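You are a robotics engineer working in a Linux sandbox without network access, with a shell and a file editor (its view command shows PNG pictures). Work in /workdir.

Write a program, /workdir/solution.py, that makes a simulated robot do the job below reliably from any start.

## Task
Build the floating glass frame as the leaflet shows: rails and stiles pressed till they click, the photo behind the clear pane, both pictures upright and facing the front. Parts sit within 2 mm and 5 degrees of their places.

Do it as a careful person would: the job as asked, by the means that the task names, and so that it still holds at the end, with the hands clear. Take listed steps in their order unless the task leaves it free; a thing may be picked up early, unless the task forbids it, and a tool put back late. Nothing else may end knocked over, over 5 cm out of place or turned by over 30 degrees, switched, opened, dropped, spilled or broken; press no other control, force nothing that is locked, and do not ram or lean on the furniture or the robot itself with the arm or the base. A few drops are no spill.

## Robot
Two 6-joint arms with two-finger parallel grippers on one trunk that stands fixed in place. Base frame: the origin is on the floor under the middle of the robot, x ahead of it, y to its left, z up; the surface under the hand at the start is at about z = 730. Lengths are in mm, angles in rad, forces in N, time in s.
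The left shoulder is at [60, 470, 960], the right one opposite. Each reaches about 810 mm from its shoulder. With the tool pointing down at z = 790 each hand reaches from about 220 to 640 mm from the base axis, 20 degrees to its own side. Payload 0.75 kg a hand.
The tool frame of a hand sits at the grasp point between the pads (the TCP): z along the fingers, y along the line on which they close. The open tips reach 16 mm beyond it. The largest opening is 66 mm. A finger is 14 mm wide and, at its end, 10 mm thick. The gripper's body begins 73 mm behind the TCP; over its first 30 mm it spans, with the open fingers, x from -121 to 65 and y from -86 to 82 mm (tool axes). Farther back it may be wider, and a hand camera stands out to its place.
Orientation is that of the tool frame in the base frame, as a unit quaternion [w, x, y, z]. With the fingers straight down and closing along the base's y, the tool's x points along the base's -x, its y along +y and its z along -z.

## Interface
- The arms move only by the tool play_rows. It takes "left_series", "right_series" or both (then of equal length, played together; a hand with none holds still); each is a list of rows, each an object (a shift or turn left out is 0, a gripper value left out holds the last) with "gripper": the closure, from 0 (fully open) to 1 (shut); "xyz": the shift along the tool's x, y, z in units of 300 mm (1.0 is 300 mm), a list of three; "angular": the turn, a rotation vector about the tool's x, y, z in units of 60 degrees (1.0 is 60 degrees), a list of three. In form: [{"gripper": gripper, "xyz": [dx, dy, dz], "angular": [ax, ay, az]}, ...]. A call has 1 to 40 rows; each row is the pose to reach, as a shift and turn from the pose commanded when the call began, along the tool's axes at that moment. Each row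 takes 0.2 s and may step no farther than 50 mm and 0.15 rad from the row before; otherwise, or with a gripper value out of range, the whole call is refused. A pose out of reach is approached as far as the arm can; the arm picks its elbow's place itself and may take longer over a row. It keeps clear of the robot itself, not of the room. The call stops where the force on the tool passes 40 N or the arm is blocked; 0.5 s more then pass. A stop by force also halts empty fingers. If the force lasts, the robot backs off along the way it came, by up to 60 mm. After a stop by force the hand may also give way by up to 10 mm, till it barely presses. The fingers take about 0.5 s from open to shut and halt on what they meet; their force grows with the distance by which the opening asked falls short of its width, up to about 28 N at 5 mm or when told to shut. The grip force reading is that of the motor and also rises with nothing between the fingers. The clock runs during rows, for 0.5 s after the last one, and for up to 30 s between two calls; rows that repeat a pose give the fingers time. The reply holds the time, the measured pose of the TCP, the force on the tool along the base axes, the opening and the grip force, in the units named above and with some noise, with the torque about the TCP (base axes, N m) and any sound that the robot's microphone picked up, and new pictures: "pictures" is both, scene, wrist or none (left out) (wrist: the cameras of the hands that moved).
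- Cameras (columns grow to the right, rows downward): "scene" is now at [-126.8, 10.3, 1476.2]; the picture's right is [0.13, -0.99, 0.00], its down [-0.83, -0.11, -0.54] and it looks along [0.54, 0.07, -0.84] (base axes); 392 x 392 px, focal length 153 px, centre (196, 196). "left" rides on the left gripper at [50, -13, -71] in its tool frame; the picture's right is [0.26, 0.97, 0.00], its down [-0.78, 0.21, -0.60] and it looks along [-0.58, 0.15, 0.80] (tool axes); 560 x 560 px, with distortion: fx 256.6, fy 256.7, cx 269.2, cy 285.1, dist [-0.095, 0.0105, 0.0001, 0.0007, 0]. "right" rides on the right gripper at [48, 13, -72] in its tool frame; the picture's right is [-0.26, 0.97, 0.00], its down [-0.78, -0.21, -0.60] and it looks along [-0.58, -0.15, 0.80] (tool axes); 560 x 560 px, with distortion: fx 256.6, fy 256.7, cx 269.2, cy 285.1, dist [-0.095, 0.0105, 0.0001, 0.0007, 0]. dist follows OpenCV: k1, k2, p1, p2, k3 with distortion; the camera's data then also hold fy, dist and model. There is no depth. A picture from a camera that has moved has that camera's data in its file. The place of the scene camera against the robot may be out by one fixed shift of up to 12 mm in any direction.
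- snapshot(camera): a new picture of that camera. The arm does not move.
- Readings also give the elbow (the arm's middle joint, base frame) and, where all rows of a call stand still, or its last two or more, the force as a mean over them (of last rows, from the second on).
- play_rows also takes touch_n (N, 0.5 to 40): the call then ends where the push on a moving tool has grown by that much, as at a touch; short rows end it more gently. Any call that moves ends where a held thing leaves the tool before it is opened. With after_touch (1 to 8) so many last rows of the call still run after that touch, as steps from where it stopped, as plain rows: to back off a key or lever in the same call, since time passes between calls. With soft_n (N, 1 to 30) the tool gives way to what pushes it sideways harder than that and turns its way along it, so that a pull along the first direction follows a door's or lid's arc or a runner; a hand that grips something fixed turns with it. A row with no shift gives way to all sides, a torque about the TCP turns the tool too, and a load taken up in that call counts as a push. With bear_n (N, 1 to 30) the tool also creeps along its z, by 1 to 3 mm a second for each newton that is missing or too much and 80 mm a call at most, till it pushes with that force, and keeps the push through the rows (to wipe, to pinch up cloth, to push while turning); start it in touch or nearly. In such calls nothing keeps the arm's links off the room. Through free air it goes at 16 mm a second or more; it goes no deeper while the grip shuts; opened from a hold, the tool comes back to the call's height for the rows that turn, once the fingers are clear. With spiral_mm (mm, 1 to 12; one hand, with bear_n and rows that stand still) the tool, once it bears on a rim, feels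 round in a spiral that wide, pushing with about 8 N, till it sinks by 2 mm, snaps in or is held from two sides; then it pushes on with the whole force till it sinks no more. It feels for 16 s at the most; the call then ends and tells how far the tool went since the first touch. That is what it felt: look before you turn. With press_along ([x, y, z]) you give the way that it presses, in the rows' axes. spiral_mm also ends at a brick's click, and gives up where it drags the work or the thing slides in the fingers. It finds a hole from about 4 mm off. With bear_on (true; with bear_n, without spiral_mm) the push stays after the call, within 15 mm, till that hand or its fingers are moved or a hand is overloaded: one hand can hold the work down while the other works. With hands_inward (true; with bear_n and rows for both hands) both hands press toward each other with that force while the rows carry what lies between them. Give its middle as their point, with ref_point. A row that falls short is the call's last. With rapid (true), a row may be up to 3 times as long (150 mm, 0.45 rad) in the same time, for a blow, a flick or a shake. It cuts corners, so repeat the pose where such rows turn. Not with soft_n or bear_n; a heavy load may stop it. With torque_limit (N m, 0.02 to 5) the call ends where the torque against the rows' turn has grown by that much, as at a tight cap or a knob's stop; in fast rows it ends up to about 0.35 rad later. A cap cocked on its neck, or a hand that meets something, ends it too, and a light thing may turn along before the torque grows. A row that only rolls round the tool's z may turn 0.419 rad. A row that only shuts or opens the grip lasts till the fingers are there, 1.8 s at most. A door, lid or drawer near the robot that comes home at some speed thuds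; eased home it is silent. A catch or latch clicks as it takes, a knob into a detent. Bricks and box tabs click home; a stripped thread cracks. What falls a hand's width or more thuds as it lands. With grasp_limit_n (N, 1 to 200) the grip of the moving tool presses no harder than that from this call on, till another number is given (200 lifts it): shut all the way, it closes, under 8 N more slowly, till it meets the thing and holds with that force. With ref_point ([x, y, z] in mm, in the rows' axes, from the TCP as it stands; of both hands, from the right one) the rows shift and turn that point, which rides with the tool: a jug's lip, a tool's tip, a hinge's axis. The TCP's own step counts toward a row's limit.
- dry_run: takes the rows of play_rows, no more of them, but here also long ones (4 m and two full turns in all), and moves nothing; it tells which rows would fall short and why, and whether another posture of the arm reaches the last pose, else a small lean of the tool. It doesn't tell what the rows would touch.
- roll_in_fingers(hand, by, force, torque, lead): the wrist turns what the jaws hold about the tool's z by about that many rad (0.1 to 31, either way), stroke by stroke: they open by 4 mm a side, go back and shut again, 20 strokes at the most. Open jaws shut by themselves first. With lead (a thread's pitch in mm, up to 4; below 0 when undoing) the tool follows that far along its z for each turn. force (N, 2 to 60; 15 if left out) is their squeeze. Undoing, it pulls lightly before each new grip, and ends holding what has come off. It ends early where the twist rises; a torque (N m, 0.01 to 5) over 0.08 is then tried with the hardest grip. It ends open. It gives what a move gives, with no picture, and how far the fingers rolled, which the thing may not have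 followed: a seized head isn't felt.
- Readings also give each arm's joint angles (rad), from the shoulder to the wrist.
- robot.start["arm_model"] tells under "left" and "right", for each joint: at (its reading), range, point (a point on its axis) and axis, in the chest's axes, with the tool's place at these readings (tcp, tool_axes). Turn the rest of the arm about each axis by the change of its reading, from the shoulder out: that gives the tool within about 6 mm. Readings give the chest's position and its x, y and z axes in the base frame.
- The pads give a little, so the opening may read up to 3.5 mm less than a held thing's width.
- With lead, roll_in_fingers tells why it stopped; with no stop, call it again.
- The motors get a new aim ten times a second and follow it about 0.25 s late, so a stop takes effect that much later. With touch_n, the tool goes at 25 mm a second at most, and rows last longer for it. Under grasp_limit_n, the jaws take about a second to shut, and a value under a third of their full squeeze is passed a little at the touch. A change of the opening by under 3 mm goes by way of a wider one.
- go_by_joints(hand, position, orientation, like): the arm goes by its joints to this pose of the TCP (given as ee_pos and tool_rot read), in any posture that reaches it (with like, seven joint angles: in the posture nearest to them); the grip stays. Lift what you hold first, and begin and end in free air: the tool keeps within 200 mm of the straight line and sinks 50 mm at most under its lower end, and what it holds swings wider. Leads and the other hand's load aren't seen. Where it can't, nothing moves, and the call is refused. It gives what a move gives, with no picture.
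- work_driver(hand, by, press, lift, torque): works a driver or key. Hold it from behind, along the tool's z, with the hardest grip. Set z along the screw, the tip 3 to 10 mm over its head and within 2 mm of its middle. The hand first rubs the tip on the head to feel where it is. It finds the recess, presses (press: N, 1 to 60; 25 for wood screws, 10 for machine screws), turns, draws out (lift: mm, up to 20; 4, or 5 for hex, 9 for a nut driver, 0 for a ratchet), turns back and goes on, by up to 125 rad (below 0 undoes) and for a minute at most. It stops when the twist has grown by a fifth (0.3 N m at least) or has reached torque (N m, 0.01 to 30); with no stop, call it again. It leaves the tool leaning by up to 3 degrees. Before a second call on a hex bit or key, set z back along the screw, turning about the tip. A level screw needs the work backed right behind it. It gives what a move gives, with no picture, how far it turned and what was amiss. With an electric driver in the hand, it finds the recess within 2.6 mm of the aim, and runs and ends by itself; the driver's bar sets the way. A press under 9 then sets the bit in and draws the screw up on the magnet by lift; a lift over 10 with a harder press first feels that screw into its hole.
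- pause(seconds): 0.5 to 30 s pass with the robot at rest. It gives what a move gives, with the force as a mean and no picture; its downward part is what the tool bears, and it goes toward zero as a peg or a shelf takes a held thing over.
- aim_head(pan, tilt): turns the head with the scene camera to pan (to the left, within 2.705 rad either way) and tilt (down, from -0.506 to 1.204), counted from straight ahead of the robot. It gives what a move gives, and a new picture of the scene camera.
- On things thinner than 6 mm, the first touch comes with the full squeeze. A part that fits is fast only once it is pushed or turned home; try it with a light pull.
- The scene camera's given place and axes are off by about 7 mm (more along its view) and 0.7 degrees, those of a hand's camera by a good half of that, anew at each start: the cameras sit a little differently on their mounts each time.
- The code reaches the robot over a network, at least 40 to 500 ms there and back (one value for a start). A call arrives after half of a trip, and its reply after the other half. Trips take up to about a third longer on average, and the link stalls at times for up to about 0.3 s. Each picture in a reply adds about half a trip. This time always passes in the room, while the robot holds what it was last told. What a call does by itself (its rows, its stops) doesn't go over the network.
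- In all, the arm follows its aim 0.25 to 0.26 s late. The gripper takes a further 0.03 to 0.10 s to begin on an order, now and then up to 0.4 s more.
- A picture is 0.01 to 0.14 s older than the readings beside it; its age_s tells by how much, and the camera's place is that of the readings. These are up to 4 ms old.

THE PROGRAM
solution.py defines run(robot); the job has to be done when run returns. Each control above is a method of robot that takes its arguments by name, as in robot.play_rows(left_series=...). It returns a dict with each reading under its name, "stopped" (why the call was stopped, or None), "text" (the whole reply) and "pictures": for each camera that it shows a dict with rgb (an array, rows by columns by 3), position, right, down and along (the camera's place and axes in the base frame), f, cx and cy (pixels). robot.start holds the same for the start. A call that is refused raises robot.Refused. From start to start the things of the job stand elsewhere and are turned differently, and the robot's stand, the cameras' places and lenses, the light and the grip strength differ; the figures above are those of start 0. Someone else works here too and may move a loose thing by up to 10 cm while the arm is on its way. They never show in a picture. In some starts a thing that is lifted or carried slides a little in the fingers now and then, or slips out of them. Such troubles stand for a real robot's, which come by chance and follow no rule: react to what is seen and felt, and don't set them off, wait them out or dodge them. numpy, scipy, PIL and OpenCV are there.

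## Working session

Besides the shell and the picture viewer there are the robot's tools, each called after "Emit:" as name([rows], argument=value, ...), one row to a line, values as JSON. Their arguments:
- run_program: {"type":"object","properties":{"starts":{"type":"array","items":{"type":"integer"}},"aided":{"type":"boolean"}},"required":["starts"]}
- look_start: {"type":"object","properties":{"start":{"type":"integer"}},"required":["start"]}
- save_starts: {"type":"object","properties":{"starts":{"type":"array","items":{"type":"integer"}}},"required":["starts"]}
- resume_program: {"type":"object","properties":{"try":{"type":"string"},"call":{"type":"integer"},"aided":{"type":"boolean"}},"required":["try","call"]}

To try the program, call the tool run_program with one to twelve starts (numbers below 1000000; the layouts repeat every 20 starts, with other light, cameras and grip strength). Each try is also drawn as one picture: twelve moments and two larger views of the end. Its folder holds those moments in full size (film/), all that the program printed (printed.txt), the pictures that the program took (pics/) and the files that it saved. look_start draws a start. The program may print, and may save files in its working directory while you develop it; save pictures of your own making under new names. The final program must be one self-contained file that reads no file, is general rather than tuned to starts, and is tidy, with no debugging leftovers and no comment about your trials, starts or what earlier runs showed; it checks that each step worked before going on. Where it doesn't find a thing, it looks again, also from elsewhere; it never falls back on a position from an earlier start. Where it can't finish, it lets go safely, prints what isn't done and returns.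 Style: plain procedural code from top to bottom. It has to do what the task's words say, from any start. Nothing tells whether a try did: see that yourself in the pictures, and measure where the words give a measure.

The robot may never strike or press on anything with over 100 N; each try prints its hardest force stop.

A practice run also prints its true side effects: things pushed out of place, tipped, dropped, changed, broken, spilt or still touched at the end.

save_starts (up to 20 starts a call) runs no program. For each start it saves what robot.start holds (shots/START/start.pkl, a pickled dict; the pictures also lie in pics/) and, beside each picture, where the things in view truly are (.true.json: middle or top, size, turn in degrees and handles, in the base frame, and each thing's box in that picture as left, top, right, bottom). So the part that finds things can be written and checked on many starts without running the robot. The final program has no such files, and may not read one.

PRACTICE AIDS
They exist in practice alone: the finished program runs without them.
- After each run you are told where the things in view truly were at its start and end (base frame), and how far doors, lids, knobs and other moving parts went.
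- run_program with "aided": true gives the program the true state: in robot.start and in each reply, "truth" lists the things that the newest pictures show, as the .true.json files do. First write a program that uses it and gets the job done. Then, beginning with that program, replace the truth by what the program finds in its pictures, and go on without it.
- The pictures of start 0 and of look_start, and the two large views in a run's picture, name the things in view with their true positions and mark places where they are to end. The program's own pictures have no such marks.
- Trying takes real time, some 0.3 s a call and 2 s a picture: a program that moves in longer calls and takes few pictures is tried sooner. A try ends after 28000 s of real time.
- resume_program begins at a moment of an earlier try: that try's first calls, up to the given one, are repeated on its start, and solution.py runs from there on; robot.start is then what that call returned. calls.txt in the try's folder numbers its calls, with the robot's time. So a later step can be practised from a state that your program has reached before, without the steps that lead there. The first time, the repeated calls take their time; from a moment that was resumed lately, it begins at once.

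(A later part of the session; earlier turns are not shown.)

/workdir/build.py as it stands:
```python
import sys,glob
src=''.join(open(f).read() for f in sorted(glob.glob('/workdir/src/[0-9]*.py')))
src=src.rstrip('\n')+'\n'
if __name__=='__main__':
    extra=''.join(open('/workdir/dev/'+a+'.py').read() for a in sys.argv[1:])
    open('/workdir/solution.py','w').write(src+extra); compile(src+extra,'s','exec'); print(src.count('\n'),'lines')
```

```bash
cd /workdir && python build.py && wc -l solution.py && sed -n 1,480p solution.py
```

```text
1909 lines
1909 solution.py
"""Builds the floating glass frame with two arms.

Every part is found by fitting its shape to the edges in the hand cameras' pictures. The same fits teach the program
how far each arm truly is from its readings. One hand carries a part while the other hand's camera watches it.
Lengths are in mm; poses are 4 x 4 matrices in a frame that is tied to the plinth and lies near the base frame."""
import functools
import itertools

import cv2
import numpy as np
from scipy.spatial.transform import Rotation

# ---------------------------------------------------------------- poses

X, Y, Z = np.eye(3)
HANDS = ("left", "right")
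OTHER = {"left": "right", "right": "left"}
RNG = np.random.default_rng(0)


def pose(p=(0, 0, 0), R=None):
    T = np.eye(4)
    T[:3, 3] = p
    if R is not None:
        T[:3, :3] = R
    return T


def shift(x=0.0, y=0.0, z=0.0):
    return pose((x, y, z))


def from_twist(d):
    return pose(d[:3], cv2.Rodrigues(np.array(d[3:], float))[0])


def twist(T):
    return np.r_[T[:3, 3], Rotation.from_matrix(T[:3, :3]).as_rotvec()]


def turn(axis, degrees):
    return pose(R=cv2.Rodrigues(np.radians(degrees) * axis)[0])


def inv(T):
    return pose(-T[:3, :3].T @ T[:3, 3], T[:3, :3].T)


def apply(T, points):
    return np.asarray(points, float) @ T[:3, :3].T + T[:3, 3]


def unit(v):
    return v / np.maximum(np.linalg.norm(v, axis=-1, keepdims=True), 1e-9)


def apart(A, B):
    """Distance (mm) and angle (degrees) between two poses."""
    cosine = (np.sum(A[:3, :3] * B[:3, :3]) - 1) / 2
    return np.linalg.norm(A[:3, 3] - B[:3, 3]), np.degrees(np.arccos(np.clip(cosine, -1, 1)))


def aim(azimuth, tilt, roll=0.0):
    """Tool orientation: straight down, leaned by tilt toward azimuth, rolled about its own axis."""
    return turn(Z, azimuth) @ turn(Y, 180 - tilt) @ turn(Z, roll)


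def levelled(T, like):
    """The second pose, slid and turned on the table to where the first one is."""
    D = T @ inv(like)
    return pose([*T[:2, 3], like[2, 3]]) @ turn(Z, np.degrees(np.arctan2(D[1, 0], D[0, 0]))) @ pose(R=like[:3, :3])


def spread(mm, degrees, T=np.eye(4)):
    """Covariance of the pose T, in its own axes, from deviations along and about the world's axes."""
    axes = np.kron(np.eye(2), T[:3, :3])
    return axes.T @ np.diag(np.r_[np.ones(3) * mm, np.radians(np.ones(3) * degrees)] ** 2 + 1e-10) @ axes


# ---------------------------------------------------------------- shapes

UNKNOWN, BOARD, WALNUT, BLACK, PALE, WHITE, GLASS, STAND, HOLLOW, PRINT, HAND = range(11)
COLOURS = np.log([[135, 118, 100], [205, 175, 125], [125, 75, 55], [42, 42, 46], [215, 170, 105], [215, 212, 205],
                  [110, 165, 145], [150, 105, 70], [18, 14, 12], [130, 95, 60], [35, 35, 35]])
FAINT = np.zeros((len(COLOURS),) * 2, bool)    # pairs of materials whose common edge often does not show
FAINT[BLACK, HOLLOW] = FAINT[[PALE, WHITE], BOARD] = FAINT[[PALE, WHITE, GLASS, STAND], UNKNOWN] = True
CORNER_PAIRS = [(a, b) for a in range(8) for b in range(a) if bin(a ^ b).count("1") == 1]
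FACES = np.array([(0, 1, 3), (4, 7, 5), (0, 5, 1), (2, 3, 7), (0, 2, 6), (1, 7, 3)])


def box(x0, x1, y0, y1, z0, z1):
    return np.array(list(itertools.product((x0, x1), (y0, y1), (z0, z1))), float)


def wedge(z0, rect0, z1, rect1):
    """Corners of a solid that runs from one rectangle (x0, x1, y0, y1) to another."""
    corners = box(*rect0, z0, z1)
    corners[1::2] = box(*rect1, z0, z1)[1::2]
    return corners


def cut(blocks, hole):
    """The boxes that remain when a box is taken out of some boxes."""
    rest = []
    for block in blocks:
        lo, hi = block[0].copy(), block[7].copy()
        if (hole[0] >= hi).any() or (hole[7] <= lo).any():
            rest.append(block)
            continue
        for k in range(3):
            for end, limit, other in ((lo, hole[0, k], hi), (hi, hole[7, k], lo)):
                if lo[k] < limit < hi[k]:
                    far = other.copy()
                    far[k] = limit
                    rest.append(box(*np.sort([end, far], axis=0).T.ravel()))
                    end[k] = limit
    return rest


def planes_of(solids):
    """The six outward planes (normal, offset) of each solid."""
    solids = np.array(solids)
    a, b, c = (solids[:, FACES[:, k]] for k in range(3))
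    normals = unit(np.cross(b - a, c - a))
    normals *= np.sign(np.sum(normals * (a - solids.mean(1, keepdims=True)), axis=2, keepdims=True))
    return np.concatenate([normals, np.sum(normals * a, axis=2, keepdims=True)], axis=2)


def shape(solids, holes=(), pins=(), pitch=3.0, bulk=None):
    """A rigid thing: solids as (corners, material), box holes in the first solid, round pins along z.

    bulk lists the solids to keep clear of, where they differ from what is seen."""
    main = [solids[0][0]]
    for hole in holes:
        main = cut(main, hole)
    rods = [(box(x - .85 * r, x + .85 * r, y - .85 * r, y + .85 * r, z0, z1), PALE) for x, y, z0, z1, r in pins]
    blocks = [(corners, solids[0][1]) for corners in main] + list(solids[1:]) + rods
    outlined = [corners for corners, material in solids if material not in (HAND, STAND)] + list(holes)
    lines = [(c[a], c[b], 0.0) for c in outlined for a, b in CORNER_PAIRS]
    lines += [(np.array([x, y, z0]), np.array([x, y, z1]), side * r) for x, y, z0, z1, r in pins for side in (-1, 1)]
    samples = [np.zeros((0, 8))]
    for k, (a, b, radius) in enumerate(lines):
        length = np.linalg.norm(b - a)
        if length > 4:
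            n = int(np.clip(length / pitch, 4, 40))
            samples.append(np.c_[np.linspace(a, b, n + 2)[1:-1], np.tile([*(b - a) / length, radius, k], (n, 1))])
    samples = np.vstack(samples)
    longest = np.ptp(solids[0][0] if bulk is None else bulk[0], axis=0).argmax()
    return {"planes": planes_of([c for c, _ in blocks]), "materials": np.array([m for _, m in blocks]),
            "hollow": solids[0][0][[0, 7]] if holes else None, "bulk": bulk or [c for c, _ in list(solids) + rods],
            "points": samples[:, :3], "tangents": samples[:, 3:6], "radii": samples[:, 6],
            "lines": samples[:, 7].astype(int), "crosswise": np.abs(samples[:, 3 + longest]) < .5}


def hand_solids(opening, grow=0.0):
    """The gripper in its tool frame: fingers, slider, wrist, camera and the housing opposite the camera."""
    sections = [(16 + grow, (-1, 9, 0, 1.5)), (-35, (-21, 19, 4, 25)), (-47, (-27, 27, 6, 28)), (-75, (-28, 27, 8, 29))]
    sections = [(z, np.add(rect, [-grow, grow, -grow, grow])) for z, rect in sections]
    fingers = [(wedge(*b, *a) + [0, opening / 2, 0]) * [1, side, 1]
               for side in (-1, 1) for a, b in zip(sections, sections[1:])]
    return fingers + [box(-32, 28, -90, 90, -109, -69), box(-50, 45, -45, 45, -235, -105),
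                      box(24, 70, -40, 40, -125, -60), box(-126, -45, -32, 32, -150, -77)]


def finger_shape(side):
    return shape([(wedge(-28, (-16.4, 17.5, 3.85, 20.6), 16, (-1.2, 8.8, -.15, 1.25)) * [1, side, 1], BLACK),
                  (wedge(-60, (-34, 31, 4, 32), -24, (-23, 20, 2, 25)) * [1, side, 1], HAND)], pitch=1.5)


# ---------------------------------------------------------------- the kit

BOARD_TOP, PLINTH_HEIGHT, POCKET_DEPTH, SLOT_DEPTH = 739, 20, 7, 14
RAIL_HEIGHT, STILE_LENGTH, GROOVE_DEPTH, TENON_LENGTH, DOWEL_LENGTH, PANE_HEIGHT = 24, 137, 5, 12, 10, 146
STANDS = {"photo pane": (19.7, 240), "clear pane": (94.7, 300), "backdrop": (115, -255)}    # on the parts board
RIMS = [(box(-1.5, 1.5, -52.5, 52.5, PANE_HEIGHT - .1, PANE_HEIGHT), GLASS),
        (box(-1.5, 1.5, -52.5, 52.5, 0, .1), GLASS),
        (box(-1.5, 1.5, -52.5, -52.4, 0, PANE_HEIGHT), GLASS), (box(-1.5, 1.5, 52.4, 52.5, 0, PANE_HEIGHT), GLASS)]
PANE = [box(-1.5, 1.5, -52.5, 52.5, 0, PANE_HEIGHT)]
STILE = shape([(box(-14, 14, -9, 9, 0, STILE_LENGTH), BLACK), (box(-7.8, 7.8, -3.8, 3.8, -TENON_LENGTH, 0), PALE)],
              [box(-3.5, 3.5, 4, 9, 0, STILE_LENGTH), box(-3.5, 3.5, -9, -4, 0, STILE_LENGTH)],
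              [(0, 0, STILE_LENGTH, STILE_LENGTH + DOWEL_LENGTH, 3)])
SHAPES = {
    "board": shape([(box(-175, 175, -400, 400, -9, 0), BOARD)] +
                   [(box(x - 14, x + 14, y - 38, y + 38, 0, 22), STAND) for x, y in STANDS.values()], pitch=12),
    "plinth": shape([(box(-55, 55, -110, 110, -PLINTH_HEIGHT, 0), WALNUT)],
                    [box(-40.5, -11.5, -66.5, 66.5, -POCKET_DEPTH, 0), box(33.2, 39.2, -91, 91, -SLOT_DEPTH, 0)]),
    "bottom rail": shape([(box(-14, 14, -66, 66, 0, RAIL_HEIGHT), BLACK)],
                         [box(-3.5, 3.5, -52.8, 52.8, RAIL_HEIGHT - GROOVE_DEPTH, RAIL_HEIGHT),
                          box(-8.4, 8.4, 52.8, 61.4, 11, RAIL_HEIGHT), box(-8.4, 8.4, -61.4, -52.8, 11, RAIL_HEIGHT)]),
    "first stile": STILE,
    "second stile": STILE,
    "photo pane": shape(RIMS + [(box(-1.7, -1.3, -32, 32, 25, 121), WHITE),
                                (box(-1.75, -1.7, -29.5, 29.5, 27.5, 118.5), PRINT)], bulk=PANE),
    "clear pane": shape(RIMS, bulk=PANE),
    "top rail": shape([(box(-14, 14, -66, 66, 0, 16), BLACK)]),
    "backdrop": shape([(box(-2.5, 2.5, -90, 90, 0, 215), WHITE), (box(-2.55, -2.5, -73, 73, 22, 201), PRINT),
                       (box(2.5, 2.55, -90, 90, 0, 215), STAND)], pitch=5),
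}
POCKET = shift(-26, 0, -POCKET_DEPTH)
PLACES = {    # on the plinth
    "bottom rail": POCKET,
    "first stile": POCKET @ shift(0, 57, RAIL_HEIGHT),
    "second stile": POCKET @ shift(0, -57, RAIL_HEIGHT),
    "photo pane": POCKET @ shift(1.75, 0, RAIL_HEIGHT - GROOVE_DEPTH),
    "clear pane": POCKET @ shift(-1.75, 0, RAIL_HEIGHT - GROOVE_DEPTH),
    "top rail": POCKET @ shift(0, 0, RAIL_HEIGHT + STILE_LENGTH),
    "backdrop": shift(36.2, 0, -SLOT_DEPTH),
}
STILES, RAILS = ("first stile", "second stile"), ("bottom rail", "top rail")
PANES = ("photo pane", "clear pane")
END_FOR_END = shift(z=STILE_LENGTH) @ turn(Y, 180)
STILE_LIES = [shift(z=z) @ turn(Z, yaw) @ turn(Y, -90) @ turn(Z, roll) @ shift(z=-STILE_LENGTH / 2)
              for z, roll in ((14, 0), (9, 90)) for yaw in (90, -90)]    # on a narrow or a wide face, along y

# ---------------------------------------------------------------- fitting shapes to the edges in pictures


def node(T, cov=None, parent=None, form=None):
    """A pose on a parent node, with its covariance and the shape that it carries."""
    return {"T": T, "cov": cov, "parent": parent, "shape": form}


def chain(n):
    return [] if n is None else chain(n["parent"]) + [n]


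def where(n):
    return n["T"] if n["parent"] is None else where(n["parent"]) @ n["T"]


def camera_pose(picture):
    axes = np.c_[picture["right"], picture["down"], picture["along"]]
    return pose(picture["position"], Rotation.from_matrix(axes).as_matrix())


def make_view(picture, camera_node):
    return {"image": cv2.GaussianBlur(picture["rgb"].astype(np.float32), (0, 0), .5) + 12, "node": camera_node,
            "f": np.array([picture["f"], picture.get("fy", picture["f"])]),
            "centre": np.array([picture["cx"], picture["cy"]]) - .5, "dist": np.array(picture.get("dist", np.zeros(5)))}


def project(view, points):
    """Pixels of points given in the camera's frame; far off the picture for what it cannot see."""
    xy = points[:, :2] / np.maximum(points[:, 2:], 1e-3)
    r2 = np.sum(xy * xy, axis=1, keepdims=True)
    k1, k2, p1, p2 = view["dist"][:4]
    bent = xy * (1 + k1 * r2 + k2 * r2 * r2) + 2 * xy * (xy @ [p2, p1])[:, None] + r2 * [p2, p1]
    return np.where(r2 < 4.5, bent * view["f"] + view["centre"], -1e4)


def in_picture(view, pixels):
    return (pixels > 5).all(1) & (pixels < view["image"].shape[0] - 6).all(1)


def cast(things, origin, rays):
    """What rays from a point meet first: distance, material, surface normal and index of the thing."""
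    count = len(rays)
    depth, material = np.full(count, np.inf), np.full(count, UNKNOWN)
    normal, owner = np.zeros((count, 3)), np.full(count, -1)
    for index, thing in enumerate(things):
        T, form = where(thing), thing["shape"]
        start, ways = apply(inv(T), origin), rays @ T[:3, :3]
        planes = form["planes"].transpose(1, 0, 2)
        slope = planes[..., :3] @ ways.T
        slope[slope == 0] = 1e-9
        reach = (planes[..., 3] - planes[..., :3] @ start)[..., None] / slope
        entries = np.where(slope < 0, reach, -np.inf)
        enter, leave = entries.max(0), np.where(slope > 0, reach, np.inf).min(0)
        enter[(enter > leave) | (enter < 1)] = np.inf
        distance = enter.min(0)
        nearer = np.flatnonzero(distance < depth)
        block = enter[:, nearer].argmin(0)
        depth[nearer], owner[nearer] = distance[nearer], index
        material[nearer] = form["materials"][block]
        normal[nearer] = planes[entries[:, block, nearer].argmax(0), block, :3] @ T[:3, :3].T
        if form["hollow"] is not None:
            spot = start + ways[nearer] * distance[nearer, None]
            inside = ((spot > form["hollow"][0] + .02) & (spot < form["hollow"][1] - .02)).all(1)
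            material[nearer[inside]] = HOLLOW
    return depth, material, normal, owner


def in_sight(view, things, points):
    """Which of the points lie in the picture with none of the things before them."""
    camera = where(view["node"])
    rays = points - camera[:3, 3]
    depth = cast(things, camera[:3, 3], unit(rays))[0]
    return in_picture(view, project(view, apply(inv(camera), points))) & (depth > np.linalg.norm(rays, axis=1) - 2)


def visible_edges(view, things):
    """Points on the things' edges that the view should show, with the step in colour to expect at each."""
    camera = where(view["node"])
    parts = []
    for index, thing in enumerate(things):
        T, form = where(thing), thing["shape"]
        points, tangents = apply(T, form["points"]), form["tangents"] @ T[:3, :3].T
        sideways = unit(np.cross(points - camera[:3, 3], tangents))
        probe = np.full(len(points), .8 if form["materials"][0] == GLASS else .05)
        parts.append((points + form["radii"][:, None] * sideways, tangents, sideways, np.abs(form["radii"]), probe,
                      np.full(len(points), index), form["lines"] + 1000 * index, form["crosswise"]))
    parts = [np.concatenate(p) for p in zip(*parts)]
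    shown = in_picture(view, project(view, apply(inv(camera), parts[0])))
    points, tangents, sideways, radius, probe, owner, line, crosswise = (p[shown] for p in parts)
    pixels = project(view, apply(inv(camera), points))
    along = project(view, apply(inv(camera), points + .1 * tangents)) - pixels
    rays = points - camera[:3, 3]
    distance = np.linalg.norm(rays, axis=1)
    aside = sideways * (probe * distance / view["f"][0] + .25 * radius)[:, None]
    (da, ma, na, oa), (db, mb, nb, ob) = (cast(things, camera[:3, 3], unit(rays + s * aside)) for s in (1, -1))
    slack = 1 + 3 * radius + 2 * probe
    keep = (np.minimum(da, db) > distance - slack) & (ma != HAND) & (mb != HAND)
    keep &= np.linalg.norm(along, axis=1) * distance / view["f"][0] > .02
    keep &= ((oa == owner) & (da < distance + 2 * slack)) | ((ob == owner) & (db < distance + 2 * slack))
    keep &= ((ma != mb) | (np.sum(na * nb, axis=1) < .8)) & ((ma != HOLLOW) | (mb != HOLLOW))
    step = COLOURS[ma] - COLOURS[mb]
    step -= .7 * step.mean(1, keepdims=True)
    green = (ma == GLASS).astype(float) - (mb == GLASS)
    step = np.where(green[:, None] != 0, green[:, None] * [-1.6, 1.1, .5], unit(step))
    signed = ma != mb
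    step[~signed] = 3 ** -.5
    edges = {"points": points, "pixels": pixels, "across": unit(along[:, ::-1] * [-1, 1]), "owner": owner,
             "line": line, "crosswise": crosswise, "step": step, "signed": signed,
             "plain": signed & ~FAINT[ma, mb] & ~FAINT[mb, ma]}
    return {key: value[keep] for key, value in edges.items()}


def edge_candidates(view, edges, reach):
    """For each edge point the best colour steps across it within reach: their offsets (px) and strengths."""
    offsets = np.arange(-reach - 2, reach + 2.1, .5)
    across = edges["across"]
    profile = 0
    for slide in (-1.5, 0, 1.5):
        at = edges["pixels"] + slide * across[:, ::-1] * [-1, 1]
        grid = (at[:, None] + offsets[None, :, None] * across[:, None]).astype(np.float32)
        profile = profile + cv2.remap(view["image"], grid, None, cv2.INTER_CUBIC, borderMode=cv2.BORDER_REPLICATE) / 3
    rise = profile[:, 4:] - profile[:, :-4]
    level = (profile[:, 4:] + profile[:, :-4]) / 2
    contrast = np.einsum("nsc,nc->ns", rise / level, edges["step"])
    slope = np.einsum("nsc,nc->ns", rise, edges["step"] / level.mean(1))
    flip = np.where(edges["signed"][:, None], 1, np.sign(contrast))
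    contrast, slope = contrast * flip, slope * flip
    left, mid, right = slope[:, :-2], slope[:, 1:-1], slope[:, 2:]
    peak = np.where((mid > left) & (mid >= right), np.maximum(contrast[:, 1:-1], 0), 0)
    best = np.argsort(-peak, axis=1)[:, :2 + int(reach // 3)]
    left, mid, right, peak = (np.take_along_axis(a, best, 1) for a in (left, mid, right, peak))
    place = offsets[3:-3][best] + .25 * (left - right) / np.minimum(left - 2 * mid + right, -1e-9)
    return np.where(peak > 0, place, 0), peak ** 2 / (peak ** 2 + .12 ** 2) * np.where(edges["signed"], 1, .6)[:, None]


def edge_jacobian(view, edges, things, free):
    """How far each edge point moves across its edge (px) when the free nodes move."""
    camera = where(view["node"])
    local = apply(inv(camera), edges["points"])
    gradient = np.stack([np.sum((project(view, local + .01 * axis) - edges["pixels"]) * edges["across"], axis=1) / .01
                         for axis in (X, Y, Z)], axis=1) @ camera[:3, :3].T
    J = np.zeros((len(local), 6 * len(free)))
    for k, n in enumerate(free):
        carries = np.array([any(n is c for c in chain(t)) for t in things], float)[edges["owner"]]
        carries -= any(n is c for c in chain(view["node"]))
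        T = where(n)
        g = gradient @ T[:3, :3] * carries[:, None]
        J[:, 6 * k:6 * k + 6] = np.c_[g, np.cross(apply(inv(T), edges["points"]), g)]
    return J


def edge_trust(lines):
    """The weight of each edge point: points on one line share much of their error."""
    _, line, members = np.unique(lines, return_inverse=True, return_counts=True)
    return 1 / (.3 ** 2 + members[line] * .2 ** 2)


def agreement(residuals, place, strength, width):
    """Per point and candidate: how well it bears out the given offsets of the edge points."""
    return strength * np.exp(-.5 * ((residuals[..., None] - place) / width) ** 2)


def coarse_search(J, place, strength, mean, cov):
    """The change of the poses that most edge points agree on, by sampling ever closer to the best samples."""
    pick = RNG.permutation(len(J))[:300]
    J, place, strength = J[pick], place[pick], strength[pick]
    root = np.linalg.cholesky(cov)
    _, effect, ways = np.linalg.svd(J @ root, full_matrices=False)
    ways = root @ ways[:int(np.clip(np.sum(effect > 8), 1, 14))].T
    grid = np.arange(-70, 70.1, .5)
    centre, scatter = np.zeros(ways.shape[1]), np.eye(ways.shape[1])
    for width in (4, 3, 2.5, 2, 1.6, 1.3, 1.1, 1):
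        table = np.log1p(4 * agreement(grid[:, None], place, strength, width).max(2)).T.astype(np.float32)
        trials = centre + RNG.standard_normal((1500, len(centre))) @ np.linalg.cholesky(scatter).T
        trials[0], trials[1] = centre, 0
        cells = np.clip(np.rint((trials @ (J @ ways).T + J @ mean + 70) * 2), 0, len(grid) - 1).astype(int)
        cost = 1.5 * np.sum(trials ** 2, axis=1) - table[np.arange(len(J)), cells].sum(1) * 260 / max(len(J), 100)
        best = trials[np.argsort(cost)[:40]]
        centre = best[:10].mean(0)
        scatter = .8 * np.cov(best.T) + .1 * scatter
    return mean + ways @ best[0]


def joint_covariance(nodes):
    cov = np.zeros((6 * len(nodes),) * 2)
    for k, n in enumerate(nodes):
        cov[6 * k:6 * k + 6, 6 * k:6 * k + 6] = n["cov"]
    return cov


def fit(views, things, free):
    """Move the free nodes so that the things' edges lie on the pictures' edges; update their covariances.

    Returns for each thing how many of its edge points were found, how many should show and how many might, and the
    first two counts again for the edges that run across its length."""
    start, prior = [n["T"] for n in free], joint_covariance(free)
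    precision, reach = np.linalg.inv(prior), None
    while reach != 3:
        found = [(v, e) for v in views for e in [visible_edges(v, things)] if len(e["owner"])]
        if not found:
            return np.zeros((len(things), 5))
        J = np.vstack([edge_jacobian(v, e, things, free) for v, e in found])
        if reach is None:
            reach = int(np.clip(2.5 * np.sqrt(np.percentile(np.sum(J @ prior * J, axis=1), 90)), 5, 60))
        else:
            reach = 14 if reach > 20 else 5 if reach > 5 else 3
        place, strength = (np.vstack(a) for a in zip(*[edge_candidates(v, e, reach) for v, e in found]))
        trust = np.concatenate([edge_trust(e["line"]) for _, e in found])
        back = np.concatenate([twist(inv(n["T"]) @ T) for n, T in zip(free, start)])
        change = coarse_search(J, place, strength, back, prior) if reach > 5 else np.zeros(len(back))
        for width in (2.5, 2, 1.5, 1.2, 1, 1, .8, .8) if reach > 3 else (.8, .7, .6, .6, .6):
            votes = agreement(J @ change, place, strength, width)
            total = votes.sum(1) + 1e-9
            weight = total / (total + .25) * trust
            information = precision + J.T @ (J * weight[:, None])
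            change = np.linalg.solve(information, precision @ back + J.T @ (weight * (votes * place).sum(1) / total))
        for k, n in enumerate(free):
            n["T"] = n["T"] @ from_twist(change[6 * k:6 * k + 6])
    cov = np.linalg.inv(information)
    for k, n in enumerate(free):
        n["cov"] = cov[6 * k:6 * k + 6, 6 * k:6 * k + 6]
    owner, signed, plain, crosswise = (np.concatenate([e[key] for _, e in found])
                                       for key in ("owner", "signed", "plain", "crosswise"))
    hit = signed & (agreement(J @ change, place, strength, .8).max(1) > .2)
    kinds = (hit, hit | plain, signed, hit & crosswise, (hit | plain) & crosswise)
    return np.stack([np.bincount(owner[kind], minlength=len(things)) for kind in kinds], axis=1)


def save(nodes):
    return [(n, n["T"], n["cov"]) for n in nodes]


def restore(saved):
    for n, T, cov in saved:
        n["T"], n["cov"] = T, cov


def best_fit(views, things, free, good, doubts, firm=()):
    """Fit again, trusting the free nodes ever less, until the counts are good; keep the best fit.

    Firm nodes are fitted too, but always trusted alike."""
    before, tries = save([*free, *firm]), []
    for doubt in doubts:
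        restore(before)
        for n in free:
            n["cov"] = n["cov"] * doubt ** 2
        counts = fit(views, things, [*free, *firm])
        tries.append((good(counts), counts[:, 0].sum() * doubt ** -.03, counts, save([*free, *firm])))
        if tries[-1][0]:
            break
    _, _, counts, after = max(tries, key=lambda t: t[:2])
    restore(after)
    return counts

# ---------------------------------------------------------------- the arms: geometry and what is learnt of it

SHOULDERS = {"left": shift(60, 470, 960), "right": shift(60, -470, 960)}
LINKS = [(2, 0, 0), (1, 0, 0), (1, 60, 300), (2, 0, 300), (1, 0, 0), (2, 0, 0)]    # axis, offset along x and z
UPPER_ARM, FOREARM, TOOL = np.hypot(60, 300), 300, shift(z=199.8)
LOWEST, HIGHEST = np.array([-1.9, -1.3, .42, -2.85, .28, -2.85]), np.array([1.9, 1.12, 2.75, 2.85, 2.05, 2.85])
RESTING = {"left": np.array([-.15, -.45, 1.9, 0, 1.5, 0]), "right": np.array([.15, -.45, 1.9, 0, 1.5, 0])}
STIFFNESS = np.array([150, 230, 280, 70, 90, 8])    # of the joints, in N m a radian
WORK_CENTRE = shift(500, 0, 760)
# How an arm may differ from its readings: joint offsets, bending under its weight, joint errors that change on the
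# way, the pose of its stand against the plinth, and the pose of the tool on the wrist.
```

```bash
cd /workdir && sed -n 481,860p solution.py
```

```text
WANDER = np.radians([.1, .12, .15, .3, .3, .3])
ARM_DOUBT = np.r_[np.radians([.7, .7, .9, 2, 2, 3]), np.radians([0, .3, .5, 1.5, 1.5, 0]), WANDER,
                  12, 12, 4, np.radians([.1, .1, 1.2]), 3, 3, 3, np.radians([1, 1, 1])] + 1e-6
ARM, THING = {}, {}


def frames(geometry, q):
    """The frames of the six joints and of the tool."""
    T, poses = geometry[0], []
    for (axis, x, z), c, s in zip(LINKS, np.cos(q), np.sin(q)):
        T = T @ np.array([[c, -s, 0, x], [s, c, 0, 0], [0, 0, 1, z], [0, 0, 0, 1]] if axis == 2 else
                         [[c, 0, s, x], [0, 1, 0, 0], [-s, 0, c, z], [0, 0, 0, 1]])
        poses.append(T)
    return poses + [T @ geometry[1]]


def angles(geometry, T):
    """The joint angles that put the tool at T, or as near to it as the arm reaches."""
    T = inv(geometry[0]) @ T @ inv(geometry[1])
    x, y, z = T[:3, 3]
    reach = min(np.sqrt(x * x + y * y + z * z), UPPER_ARM + FOREARM - .01)
    upper, lower = (np.arccos(np.clip((a * a + reach * reach - b * b) / (2 * a * reach), -1, 1))
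                    for a, b in ((UPPER_ARM, FOREARM), (FOREARM, UPPER_ARM)))
    heading, lean = np.arctan2(y, x), np.arctan2(np.hypot(x, y), z)
    M = (turn(Z, np.degrees(heading)) @ turn(Y, np.degrees(lean + lower))).T @ T
    shoulder = lean - upper - np.arctan2(60, 300)
    return np.array([heading, shoulder, lean + lower - shoulder, np.arctan2(M[1, 2], M[0, 2]),
                     np.arccos(np.clip(M[2, 2], -1, 1)), np.arctan2(M[2, 1], -M[2, 0])])


def nominal(hand):
    return SHOULDERS[hand], TOOL


def learnt(hand, errors):
    return WORK_CENTRE @ from_twist(errors[18:24]) @ inv(WORK_CENTRE) @ SHOULDERS[hand], TOOL @ from_twist(errors[24:])


def bend(hand, q, errors):
    """True joint angles less those that are read."""
    joints = frames(nominal(hand), q)
    weight = apply(joints[-1], [0, 0, -110])
    load = [np.cross(weight - T[:3, 3], -Z) @ T[:3, axis] / 300 for T, (axis, _, _) in zip(joints, LINKS)]
    return errors[:6] + errors[6:12] * load + errors[12:18]


def as_read(hand, q):
    read = q
    for _ in range(3):
        read = q - bend(hand, read, ARM[hand]["errors"])
    return read


def true_tool(hand, errors):
    read = ARM[hand]["read"]
    return frames(learnt(hand, errors), read + bend(hand, read, errors))[-1]


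def tool(hand):
    return ARM[hand]["tool"]["T"]


def posture(hand, T, leeway=0.0):
    """True joint angles for a tool pose, or None where it is not well within reach."""
    q = angles(ARM[hand]["geometry"], T)
    return q if (q > LOWEST - leeway).all() and (q < HIGHEST + leeway).all() else None


def take_reading(hand, T=None):
    """Bring an arm's true posture up to date, with a newly read tool pose if there is one."""
    arm = ARM[hand]
    if T is not None:
        read = angles(nominal(hand), T)
        keep = np.exp(-np.abs(read - arm.get("read", read)).sum() / 1.5)
        fade = np.r_[np.ones(12), np.full(6, keep), np.ones(12)]
        arm["read"], arm["errors"], arm["doubt"] = read, arm["errors"] * fade, arm["doubt"] * np.outer(fade, fade)
        arm["doubt"][12:18, 12:18] += np.diag(WANDER ** 2) * (1 - keep ** 2)
    arm["geometry"] = learnt(hand, arm["errors"])
    arm["q"] = arm["read"] + bend(hand, arm["read"], arm["errors"])
    arm["tool"]["T"] = frames(arm["geometry"], arm["q"])[-1]


def predict_tool(hand):
    """Give the tool's node the covariance that the arm's errors imply; return their effect on the tool."""
    arm = ARM[hand]
    arm["doubt"] += np.diag(np.r_[np.zeros(12), WANDER * .15, .1, .1, .05, 0, 0, 2e-4, np.zeros(6)] ** 2)
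    back = inv(tool(hand))
    effect = np.stack([twist(back @ true_tool(hand, arm["errors"] + 1e-4 * e)) / 1e-4 for e in np.eye(30)], axis=1)
    arm["tool"]["cov"] = effect @ arm["doubt"] @ effect.T + spread(.02, .01)
    return effect, arm["tool"]["cov"]


def learn_arm(hand, effect, prior):
    """Kalman step: take over into the arm's errors what the pictures made of the tool's node."""
    arm = ARM[hand]
    gain = arm["doubt"] @ effect.T @ np.linalg.inv(prior)
    for _ in range(3):
        arm["errors"] = arm["errors"] + gain @ twist(inv(true_tool(hand, arm["errors"])) @ tool(hand))
    arm["doubt"] = arm["doubt"] - gain @ (prior - arm["tool"]["cov"]) @ gain.T
    take_reading(hand)


# ---------------------------------------------------------------- keeping clear of things


def body(solids):
    """Solids made ready for distance queries: their planes, and points along their edges."""
    ends = np.array(solids)[:, CORNER_PAIRS].reshape(-1, 2, 3)
    counts = np.minimum(np.linalg.norm(ends[:, 0] - ends[:, 1], axis=1) // 14, 14).astype(int) + 2
    edge = np.repeat(np.arange(len(ends)), counts)
    share = (np.arange(len(edge)) - (np.cumsum(counts) - counts)[edge]) / (counts[edge] - 1)
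    points = ends[edge, 0] + share[:, None] * (ends[edge, 1] - ends[edge, 0])
    return planes_of(solids).transpose(1, 0, 2).astype(np.float32), np.unique(points, axis=0)


def distance(points, planes):
    """A lower bound on the least distance between some points and some solids."""
    if not len(points):
        return np.inf
    return float((planes[..., :3] @ points.T.astype(np.float32) - planes[..., 3:]).max(0).min())


def held(hand):
    return [name for name, thing in THING.items() if thing["parent"] is ARM[hand]["tool"]]


def holder(name):
    return next((hand for hand in HANDS if name in held(hand)), None)


def bulk(name, T=None):
    return [apply(where(THING[name]) if T is None else T, solid) for solid in SHAPES[name]["bulk"]]


def carried(hand):
    """The hand and what it holds, in the tool's frame."""
    return hand_solids(ARM[hand]["opening"]) + [s for name in held(hand) for s in bulk(name, THING[name]["T"])]


def arm_solids(hand, q):
    joints = frames(ARM[hand]["geometry"], q)
    return [apply(joints[1], box(-45, 105, -45, 45, 0, 345)), apply(joints[2], box(-45, 45, -45, 45, 0, 335))] + \
           [apply(joints[-1], solid) for solid in carried(hand)]


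def surroundings(without=()):
    """The robot's own stand, the table, the leaflet, whatever lies beside the board, and the things not in a hand."""
    solids = [box(-400, 190, -650, 650, 0, 836), box(-260, -100, -70, 70, 0, 1600)]
    solids += [apply(T, box(-190, 70, -70, 70, -130, 45)) for T in SHOULDERS.values()]
    solids.append(box(0, 1500, -1500, 1500, 0, BOARD_TOP - 9))
    if "board" in THING:
        beyond = [box(250, 900, -1500, 1500, -9, 275), box(50, 900, -1500, -450, -9, 45)]
        solids += [apply(where(THING["board"]), solid) for solid in beyond]
    return solids + [s for name in THING if name not in [*without, *held("left"), *held("right")] for s in bulk(name)]


def obstacles(hand, without=(), extra=()):
    return body(surroundings(without) + arm_solids(OTHER[hand], ARM[OTHER[hand]]["q"]) + list(extra))


def clearance(hand, q, mover, world):
    """The least distance between the world and the arm with the mover on its wrist."""
    joints = frames(ARM[hand]["geometry"], q)
    near = apply(inv(joints[-1]), world[1])
    forearm = joints[2][:3, 3] + np.outer(np.arange(7) * 50, joints[2][:3, 2])
    return min(distance(apply(joints[-1], mover[1]), world[0]), distance(forearm, world[0]) - 50,
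               distance(near[np.sum(near * near, axis=1) < 290 ** 2], mover[0]))


def way_length(a, b):
    return float(np.linalg.norm((a - b) * [550, 550, 400, 170, 230, 140]))


def route(hand, goal, margin=30):
    """A short way of postures to the goal that gains room as it leaves either end; None if there is none."""
    arm = ARM[hand]
    mover, world = body(carried(hand)), obstacles(hand)
    stops = [arm["q"], goal]
    room = [clearance(hand, q, mover, world) for q in stops]
    for q in stops[:2] * 40:
        T = frames(arm["geometry"], q)[-1]
        out = shift(*RNG.normal([-15, 0, 70], [35, 35, 55])) @ T @ shift(z=-RNG.uniform(0, 70))
        stops.append(posture(hand, out) if RNG.random() < .7 else
                     np.clip((stops[0] + goal) / 2 + RNG.normal([0, -.3, 0, 0, .1, 0], .35), LOWEST, HIGHEST))
    stops = [q for q in stops if q is not None]
    known = {}

    def is_free(leg):
        if leg not in known:
            a, b = stops[leg[0]], stops[leg[1]]
            samples = np.linspace(a, b, int(way_length(a, b) / 22) + 2)[1:]
            known[leg] = all(clearance(hand, q, mover, world) >=
                             min(margin, *(r - 3 + .1 * way_length(q, end) for r, end in zip(room, stops)))
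                             for q in samples[RNG.permutation(len(samples))])
        return known[leg]

    length = np.array([[way_length(a, b) for b in stops] for a in stops])
    ways = [(0, *via, 1) for n in range(3) for via in itertools.permutations(range(2, len(stops)), n)]
    for way in sorted(ways, key=lambda w: sum(length[leg] + 30 for leg in zip(w, w[1:]))):
        legs = list(zip(way, way[1:]))
        if all(known.get(leg, True) for leg in legs) and all(map(is_free, legs[::2] + legs[1::2])):
            return [stops[k] for k in way]
    return None


# ---------------------------------------------------------------- moving

ROBOT = {}


class Trouble(Exception):
    """A step did not work out."""


class Missing(Trouble):
    """A thing is not where it was thought to be."""

    def __init__(self, name, what):
        super().__init__(f"the {name} {what}")
        self.name = name


def call(control, **arguments):
    """Use one of the robot's controls and take its readings."""
    try:
        reply = getattr(ROBOT["robot"], control)(**arguments)
    except ROBOT["robot"].Refused as refusal:
        raise Trouble(f"the robot refused: {refusal}") from refusal
    note_readings(reply)
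    for line in reply["text"].splitlines():
        if line.startswith("heard"):
            ROBOT["clicks"] += line.count("snap") + line.count("click") - line.count("pop")
    return reply


def check_hold():
    """Notice a part that has left the fingers."""
    for hand, arm in ARM.items():
        for name in held(hand):
            if arm["opening"] < arm["width"] / 2:
                THING[name].update(T=where(THING[name]), parent=None)
                set_grip(hand, arm["width"] + 4)
                raise Missing(name, "has slipped out of the fingers")


def note_readings(reply):
    for hand in HANDS:
        if hand + "_ee_pos" in reply:
            w, x, y, z = reply[hand + "_tool_rot"]
            take_reading(hand, pose(reply[hand + "_ee_pos"], Rotation.from_quat([x, y, z, w]).as_matrix()))
            ARM[hand]["opening"] = reply[hand + "_opening"]


def lead(hand, read, side):
    """How far the command must lie beyond a posture, against sag and friction, when the joints turn to this side."""
    reach = np.hypot(*(frames(nominal(hand), read)[-1] - SHOULDERS[hand])[:2, 3])
    return np.radians([0, (290 - reach) / 370, .3, 0, -.15, 0] + side * [.1, .5 + reach / 880, .21, .13, .1, .16])


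def send(hand, commands):
    """Command the arm to postures, one a row. Returns whether it could follow them all."""
    arm = ARM[hand]
    poses = [frames(nominal(hand), arm["command"])[-1]]
    for a, b in zip([arm["command"], *commands], commands):
        mm, degrees = apart(poses[-1], frames(nominal(hand), b)[-1])
        parts = int(max(mm / 46, degrees / 7.8, np.abs(b - a).max() / .25)) + 1
        poses += [frames(nominal(hand), q)[-1] for q in np.linspace(a, b, parts + 1)[1:]]
    for first in range(0, len(poses) - 1, 40):
        steps = [twist(inv(poses[first]) @ T) for T in poses[first + 1:first + 41]]
        rows = [{"xyz": (d[:3] / 300).tolist(), "angular": (d[3:] / (np.pi / 3)).tolist()} for d in steps]
        reply = call("play_rows", **{hand + "_series": rows})
        followed = not reply["stopped"] and "out of reach" not in reply["text"]
        arm["command"] = commands[-1] if followed else arm["read"] + lead(hand, arm["read"], np.zeros(6))
        check_hold()
        if reply["stopped"] and "left the tool" not in reply["stopped"]:
            raise Trouble(f"the {hand} arm was stopped: {reply['stopped']}")
        if not followed:
            return False
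    return True


def play(hand, postures, touching=False):
    """Lead the arm through true postures, one a row. The joints end unstrained, so that they do not creep."""
    arm = ARM[hand]
    commands, last, side = [], arm["read"], arm["side"]
    for read in [as_read(hand, q) for q in postures]:
        turning = np.abs(read - last) > np.radians([.03, .04, .05, .12, .12, .12])
        side, last = np.where(turning, np.sign(read - last), side), np.where(turning, read, last)
        commands.append(read + lead(hand, read, side))
    arm["side"] = .4 * np.sign(side)
    commands += [commands[-1], read + lead(hand, read, arm["side"])]
    if send(hand, commands) and not touching:    # what the arm missed by is made up for from now on
        arm["command"] = arm["read"] + lead(hand, arm["read"], arm["side"])


def bear(hand, steps, spot, jiggle=0.0):
    """Push through a spot of the tool's frame, in steps of (tool pose, force), one a row.

    The soft joints are strained so as to give just that force. Jiggling overcomes the friction in those at rest."""
    geometry, commands = ARM[hand]["geometry"], []
    path = [ARM[hand]["q"]] * 2 + [angles(geometry, T) for T, _ in steps]
    for k, (T, force) in enumerate(steps):
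        q, turning = path[k + 2], path[k + 2] - path[k]
        torque = np.array([np.cross(apply(T, spot) - J[:3, 3], force) @ J[:3, axis] / 1000
                           for J, (axis, _, _) in zip(frames(geometry, q), LINKS)])
        side = np.sign(angles(geometry, shift(z=-1) @ T) - q)
        side = jiggle * RNG.choice([-1, 1], 6) if jiggle and k < len(steps) - 2 else side
        side = np.where(np.abs(turning) > np.radians(.25), np.sign(turning), side)
        read = as_read(hand, q)
        commands.append(read + lead(hand, read, side) + torque / STIFFNESS)
    ARM[hand]["side"] = .4 * side
    send(hand, commands)


def ease_off(hand):
    """Take the strain out of an arm where it stands."""
    read = ARM[hand]["read"]
    send(hand, list(np.linspace(ARM[hand]["command"], read + lead(hand, read, ARM[hand]["side"]), 4)[1:]))


def paced(hand, stops, pace):
    """Postures along a way, a row apart, that start and end slowly."""
    fine = np.vstack([np.linspace(a, b, 10, endpoint=False) for a, b in zip(stops, stops[1:])] + [stops[-1]])
    poses = [frames(ARM[hand]["geometry"], q)[-1] for q in fine]
    cost = np.cumsum([0] + [np.max(np.divide(apart(a, b), [pace, pace / 6])) + 1e-6 for a, b in zip(poses, poses[1:])])
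    t = np.linspace(0, 1, int(1.2 * cost[-1]) + 3)[1:]
    at = (t - .25 * np.sin(2 * np.pi * t) / (2 * np.pi)) * cost[-1]
    return np.stack([np.interp(at, cost, joint) for joint in fine.T], axis=1)


def make_way(hand, postures):
    """Take the other arm aside if it is empty and near where this one is to go."""
    other = OTHER[hand]
    coming = body([solid for q in postures for solid in arm_solids(hand, q)])
    if not held(other) and clearance(other, ARM[other]["q"], body(carried(other)), coming) < 45:
        travel(other, RESTING[other])


def travel(hand, goal):
    """Go to a posture through free air."""
    stops = route(hand, goal)
    if stops is None and goal is not RESTING[hand] and not held(OTHER[hand]):
        travel(OTHER[hand], RESTING[OTHER[hand]])
    stops = stops or route(hand, goal) or route(hand, goal, 12)
    if stops is None:
        raise Trouble(f"the {hand} arm finds no free way")
    play(hand, paced(hand, stops, 34 if held(hand) else 42))
    if way_length(ARM[hand]["q"], goal) > 60:
        raise Trouble(f"the {hand} arm does not get where it should")


def glide(hand, goal, pace=12.0, touching=False):
    """Take the tool along a straight line, by pace mm a row."""
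    start = tool(hand)
    d = twist(inv(start) @ goal)
    rows = int(np.max(np.divide(apart(start, goal), [pace, pace / 4]))) + 1
    play(hand, [angles(ARM[hand]["geometry"], start @ from_twist(d * (k + 1) / rows)) for k in range(rows)], touching)


def settle(hand, goal, within, tries=4):
    """Correct the tool in free air till it is within so many mm of a pose along that pose's axes."""
    for _ in range(tries):
        if (np.abs((inv(goal) @ tool(hand))[:3, 3]) > within).any():
            glide(hand, goal)


def set_grip(hand, opening):
    call("play_rows", **{hand + "_series": [{"gripper": float(np.clip(1 - opening / 66, 0, 1))}]})

# ---------------------------------------------------------------- looking


def calibrate_camera(hand, picture):
    """Where the camera truly sits on the hand, from the two fingers in its picture."""
    fingers = [node(shift(y=side * ARM[hand]["opening"] / 2), form=finger_shape(side)) for side in (-1, 1)]
    s = -1 if hand == "left" else 1
    axes = {"right": [-s * .256, .967, 0], "down": [-.776, -s * .205, -.598], "along": [-.577, -s * .153, .802]}
    camera = node(camera_pose({"position": [48.4, s * 12.9, -72.1], **axes}), spread((5, 5, 7), .3))
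    best_fit([make_view(picture, camera)], fingers, [camera], lambda c: c[:, 0].sum() > .75 * c[:, 1].sum(),
             (1, 1, 1, 1.3, 1.3, 1.6))
```

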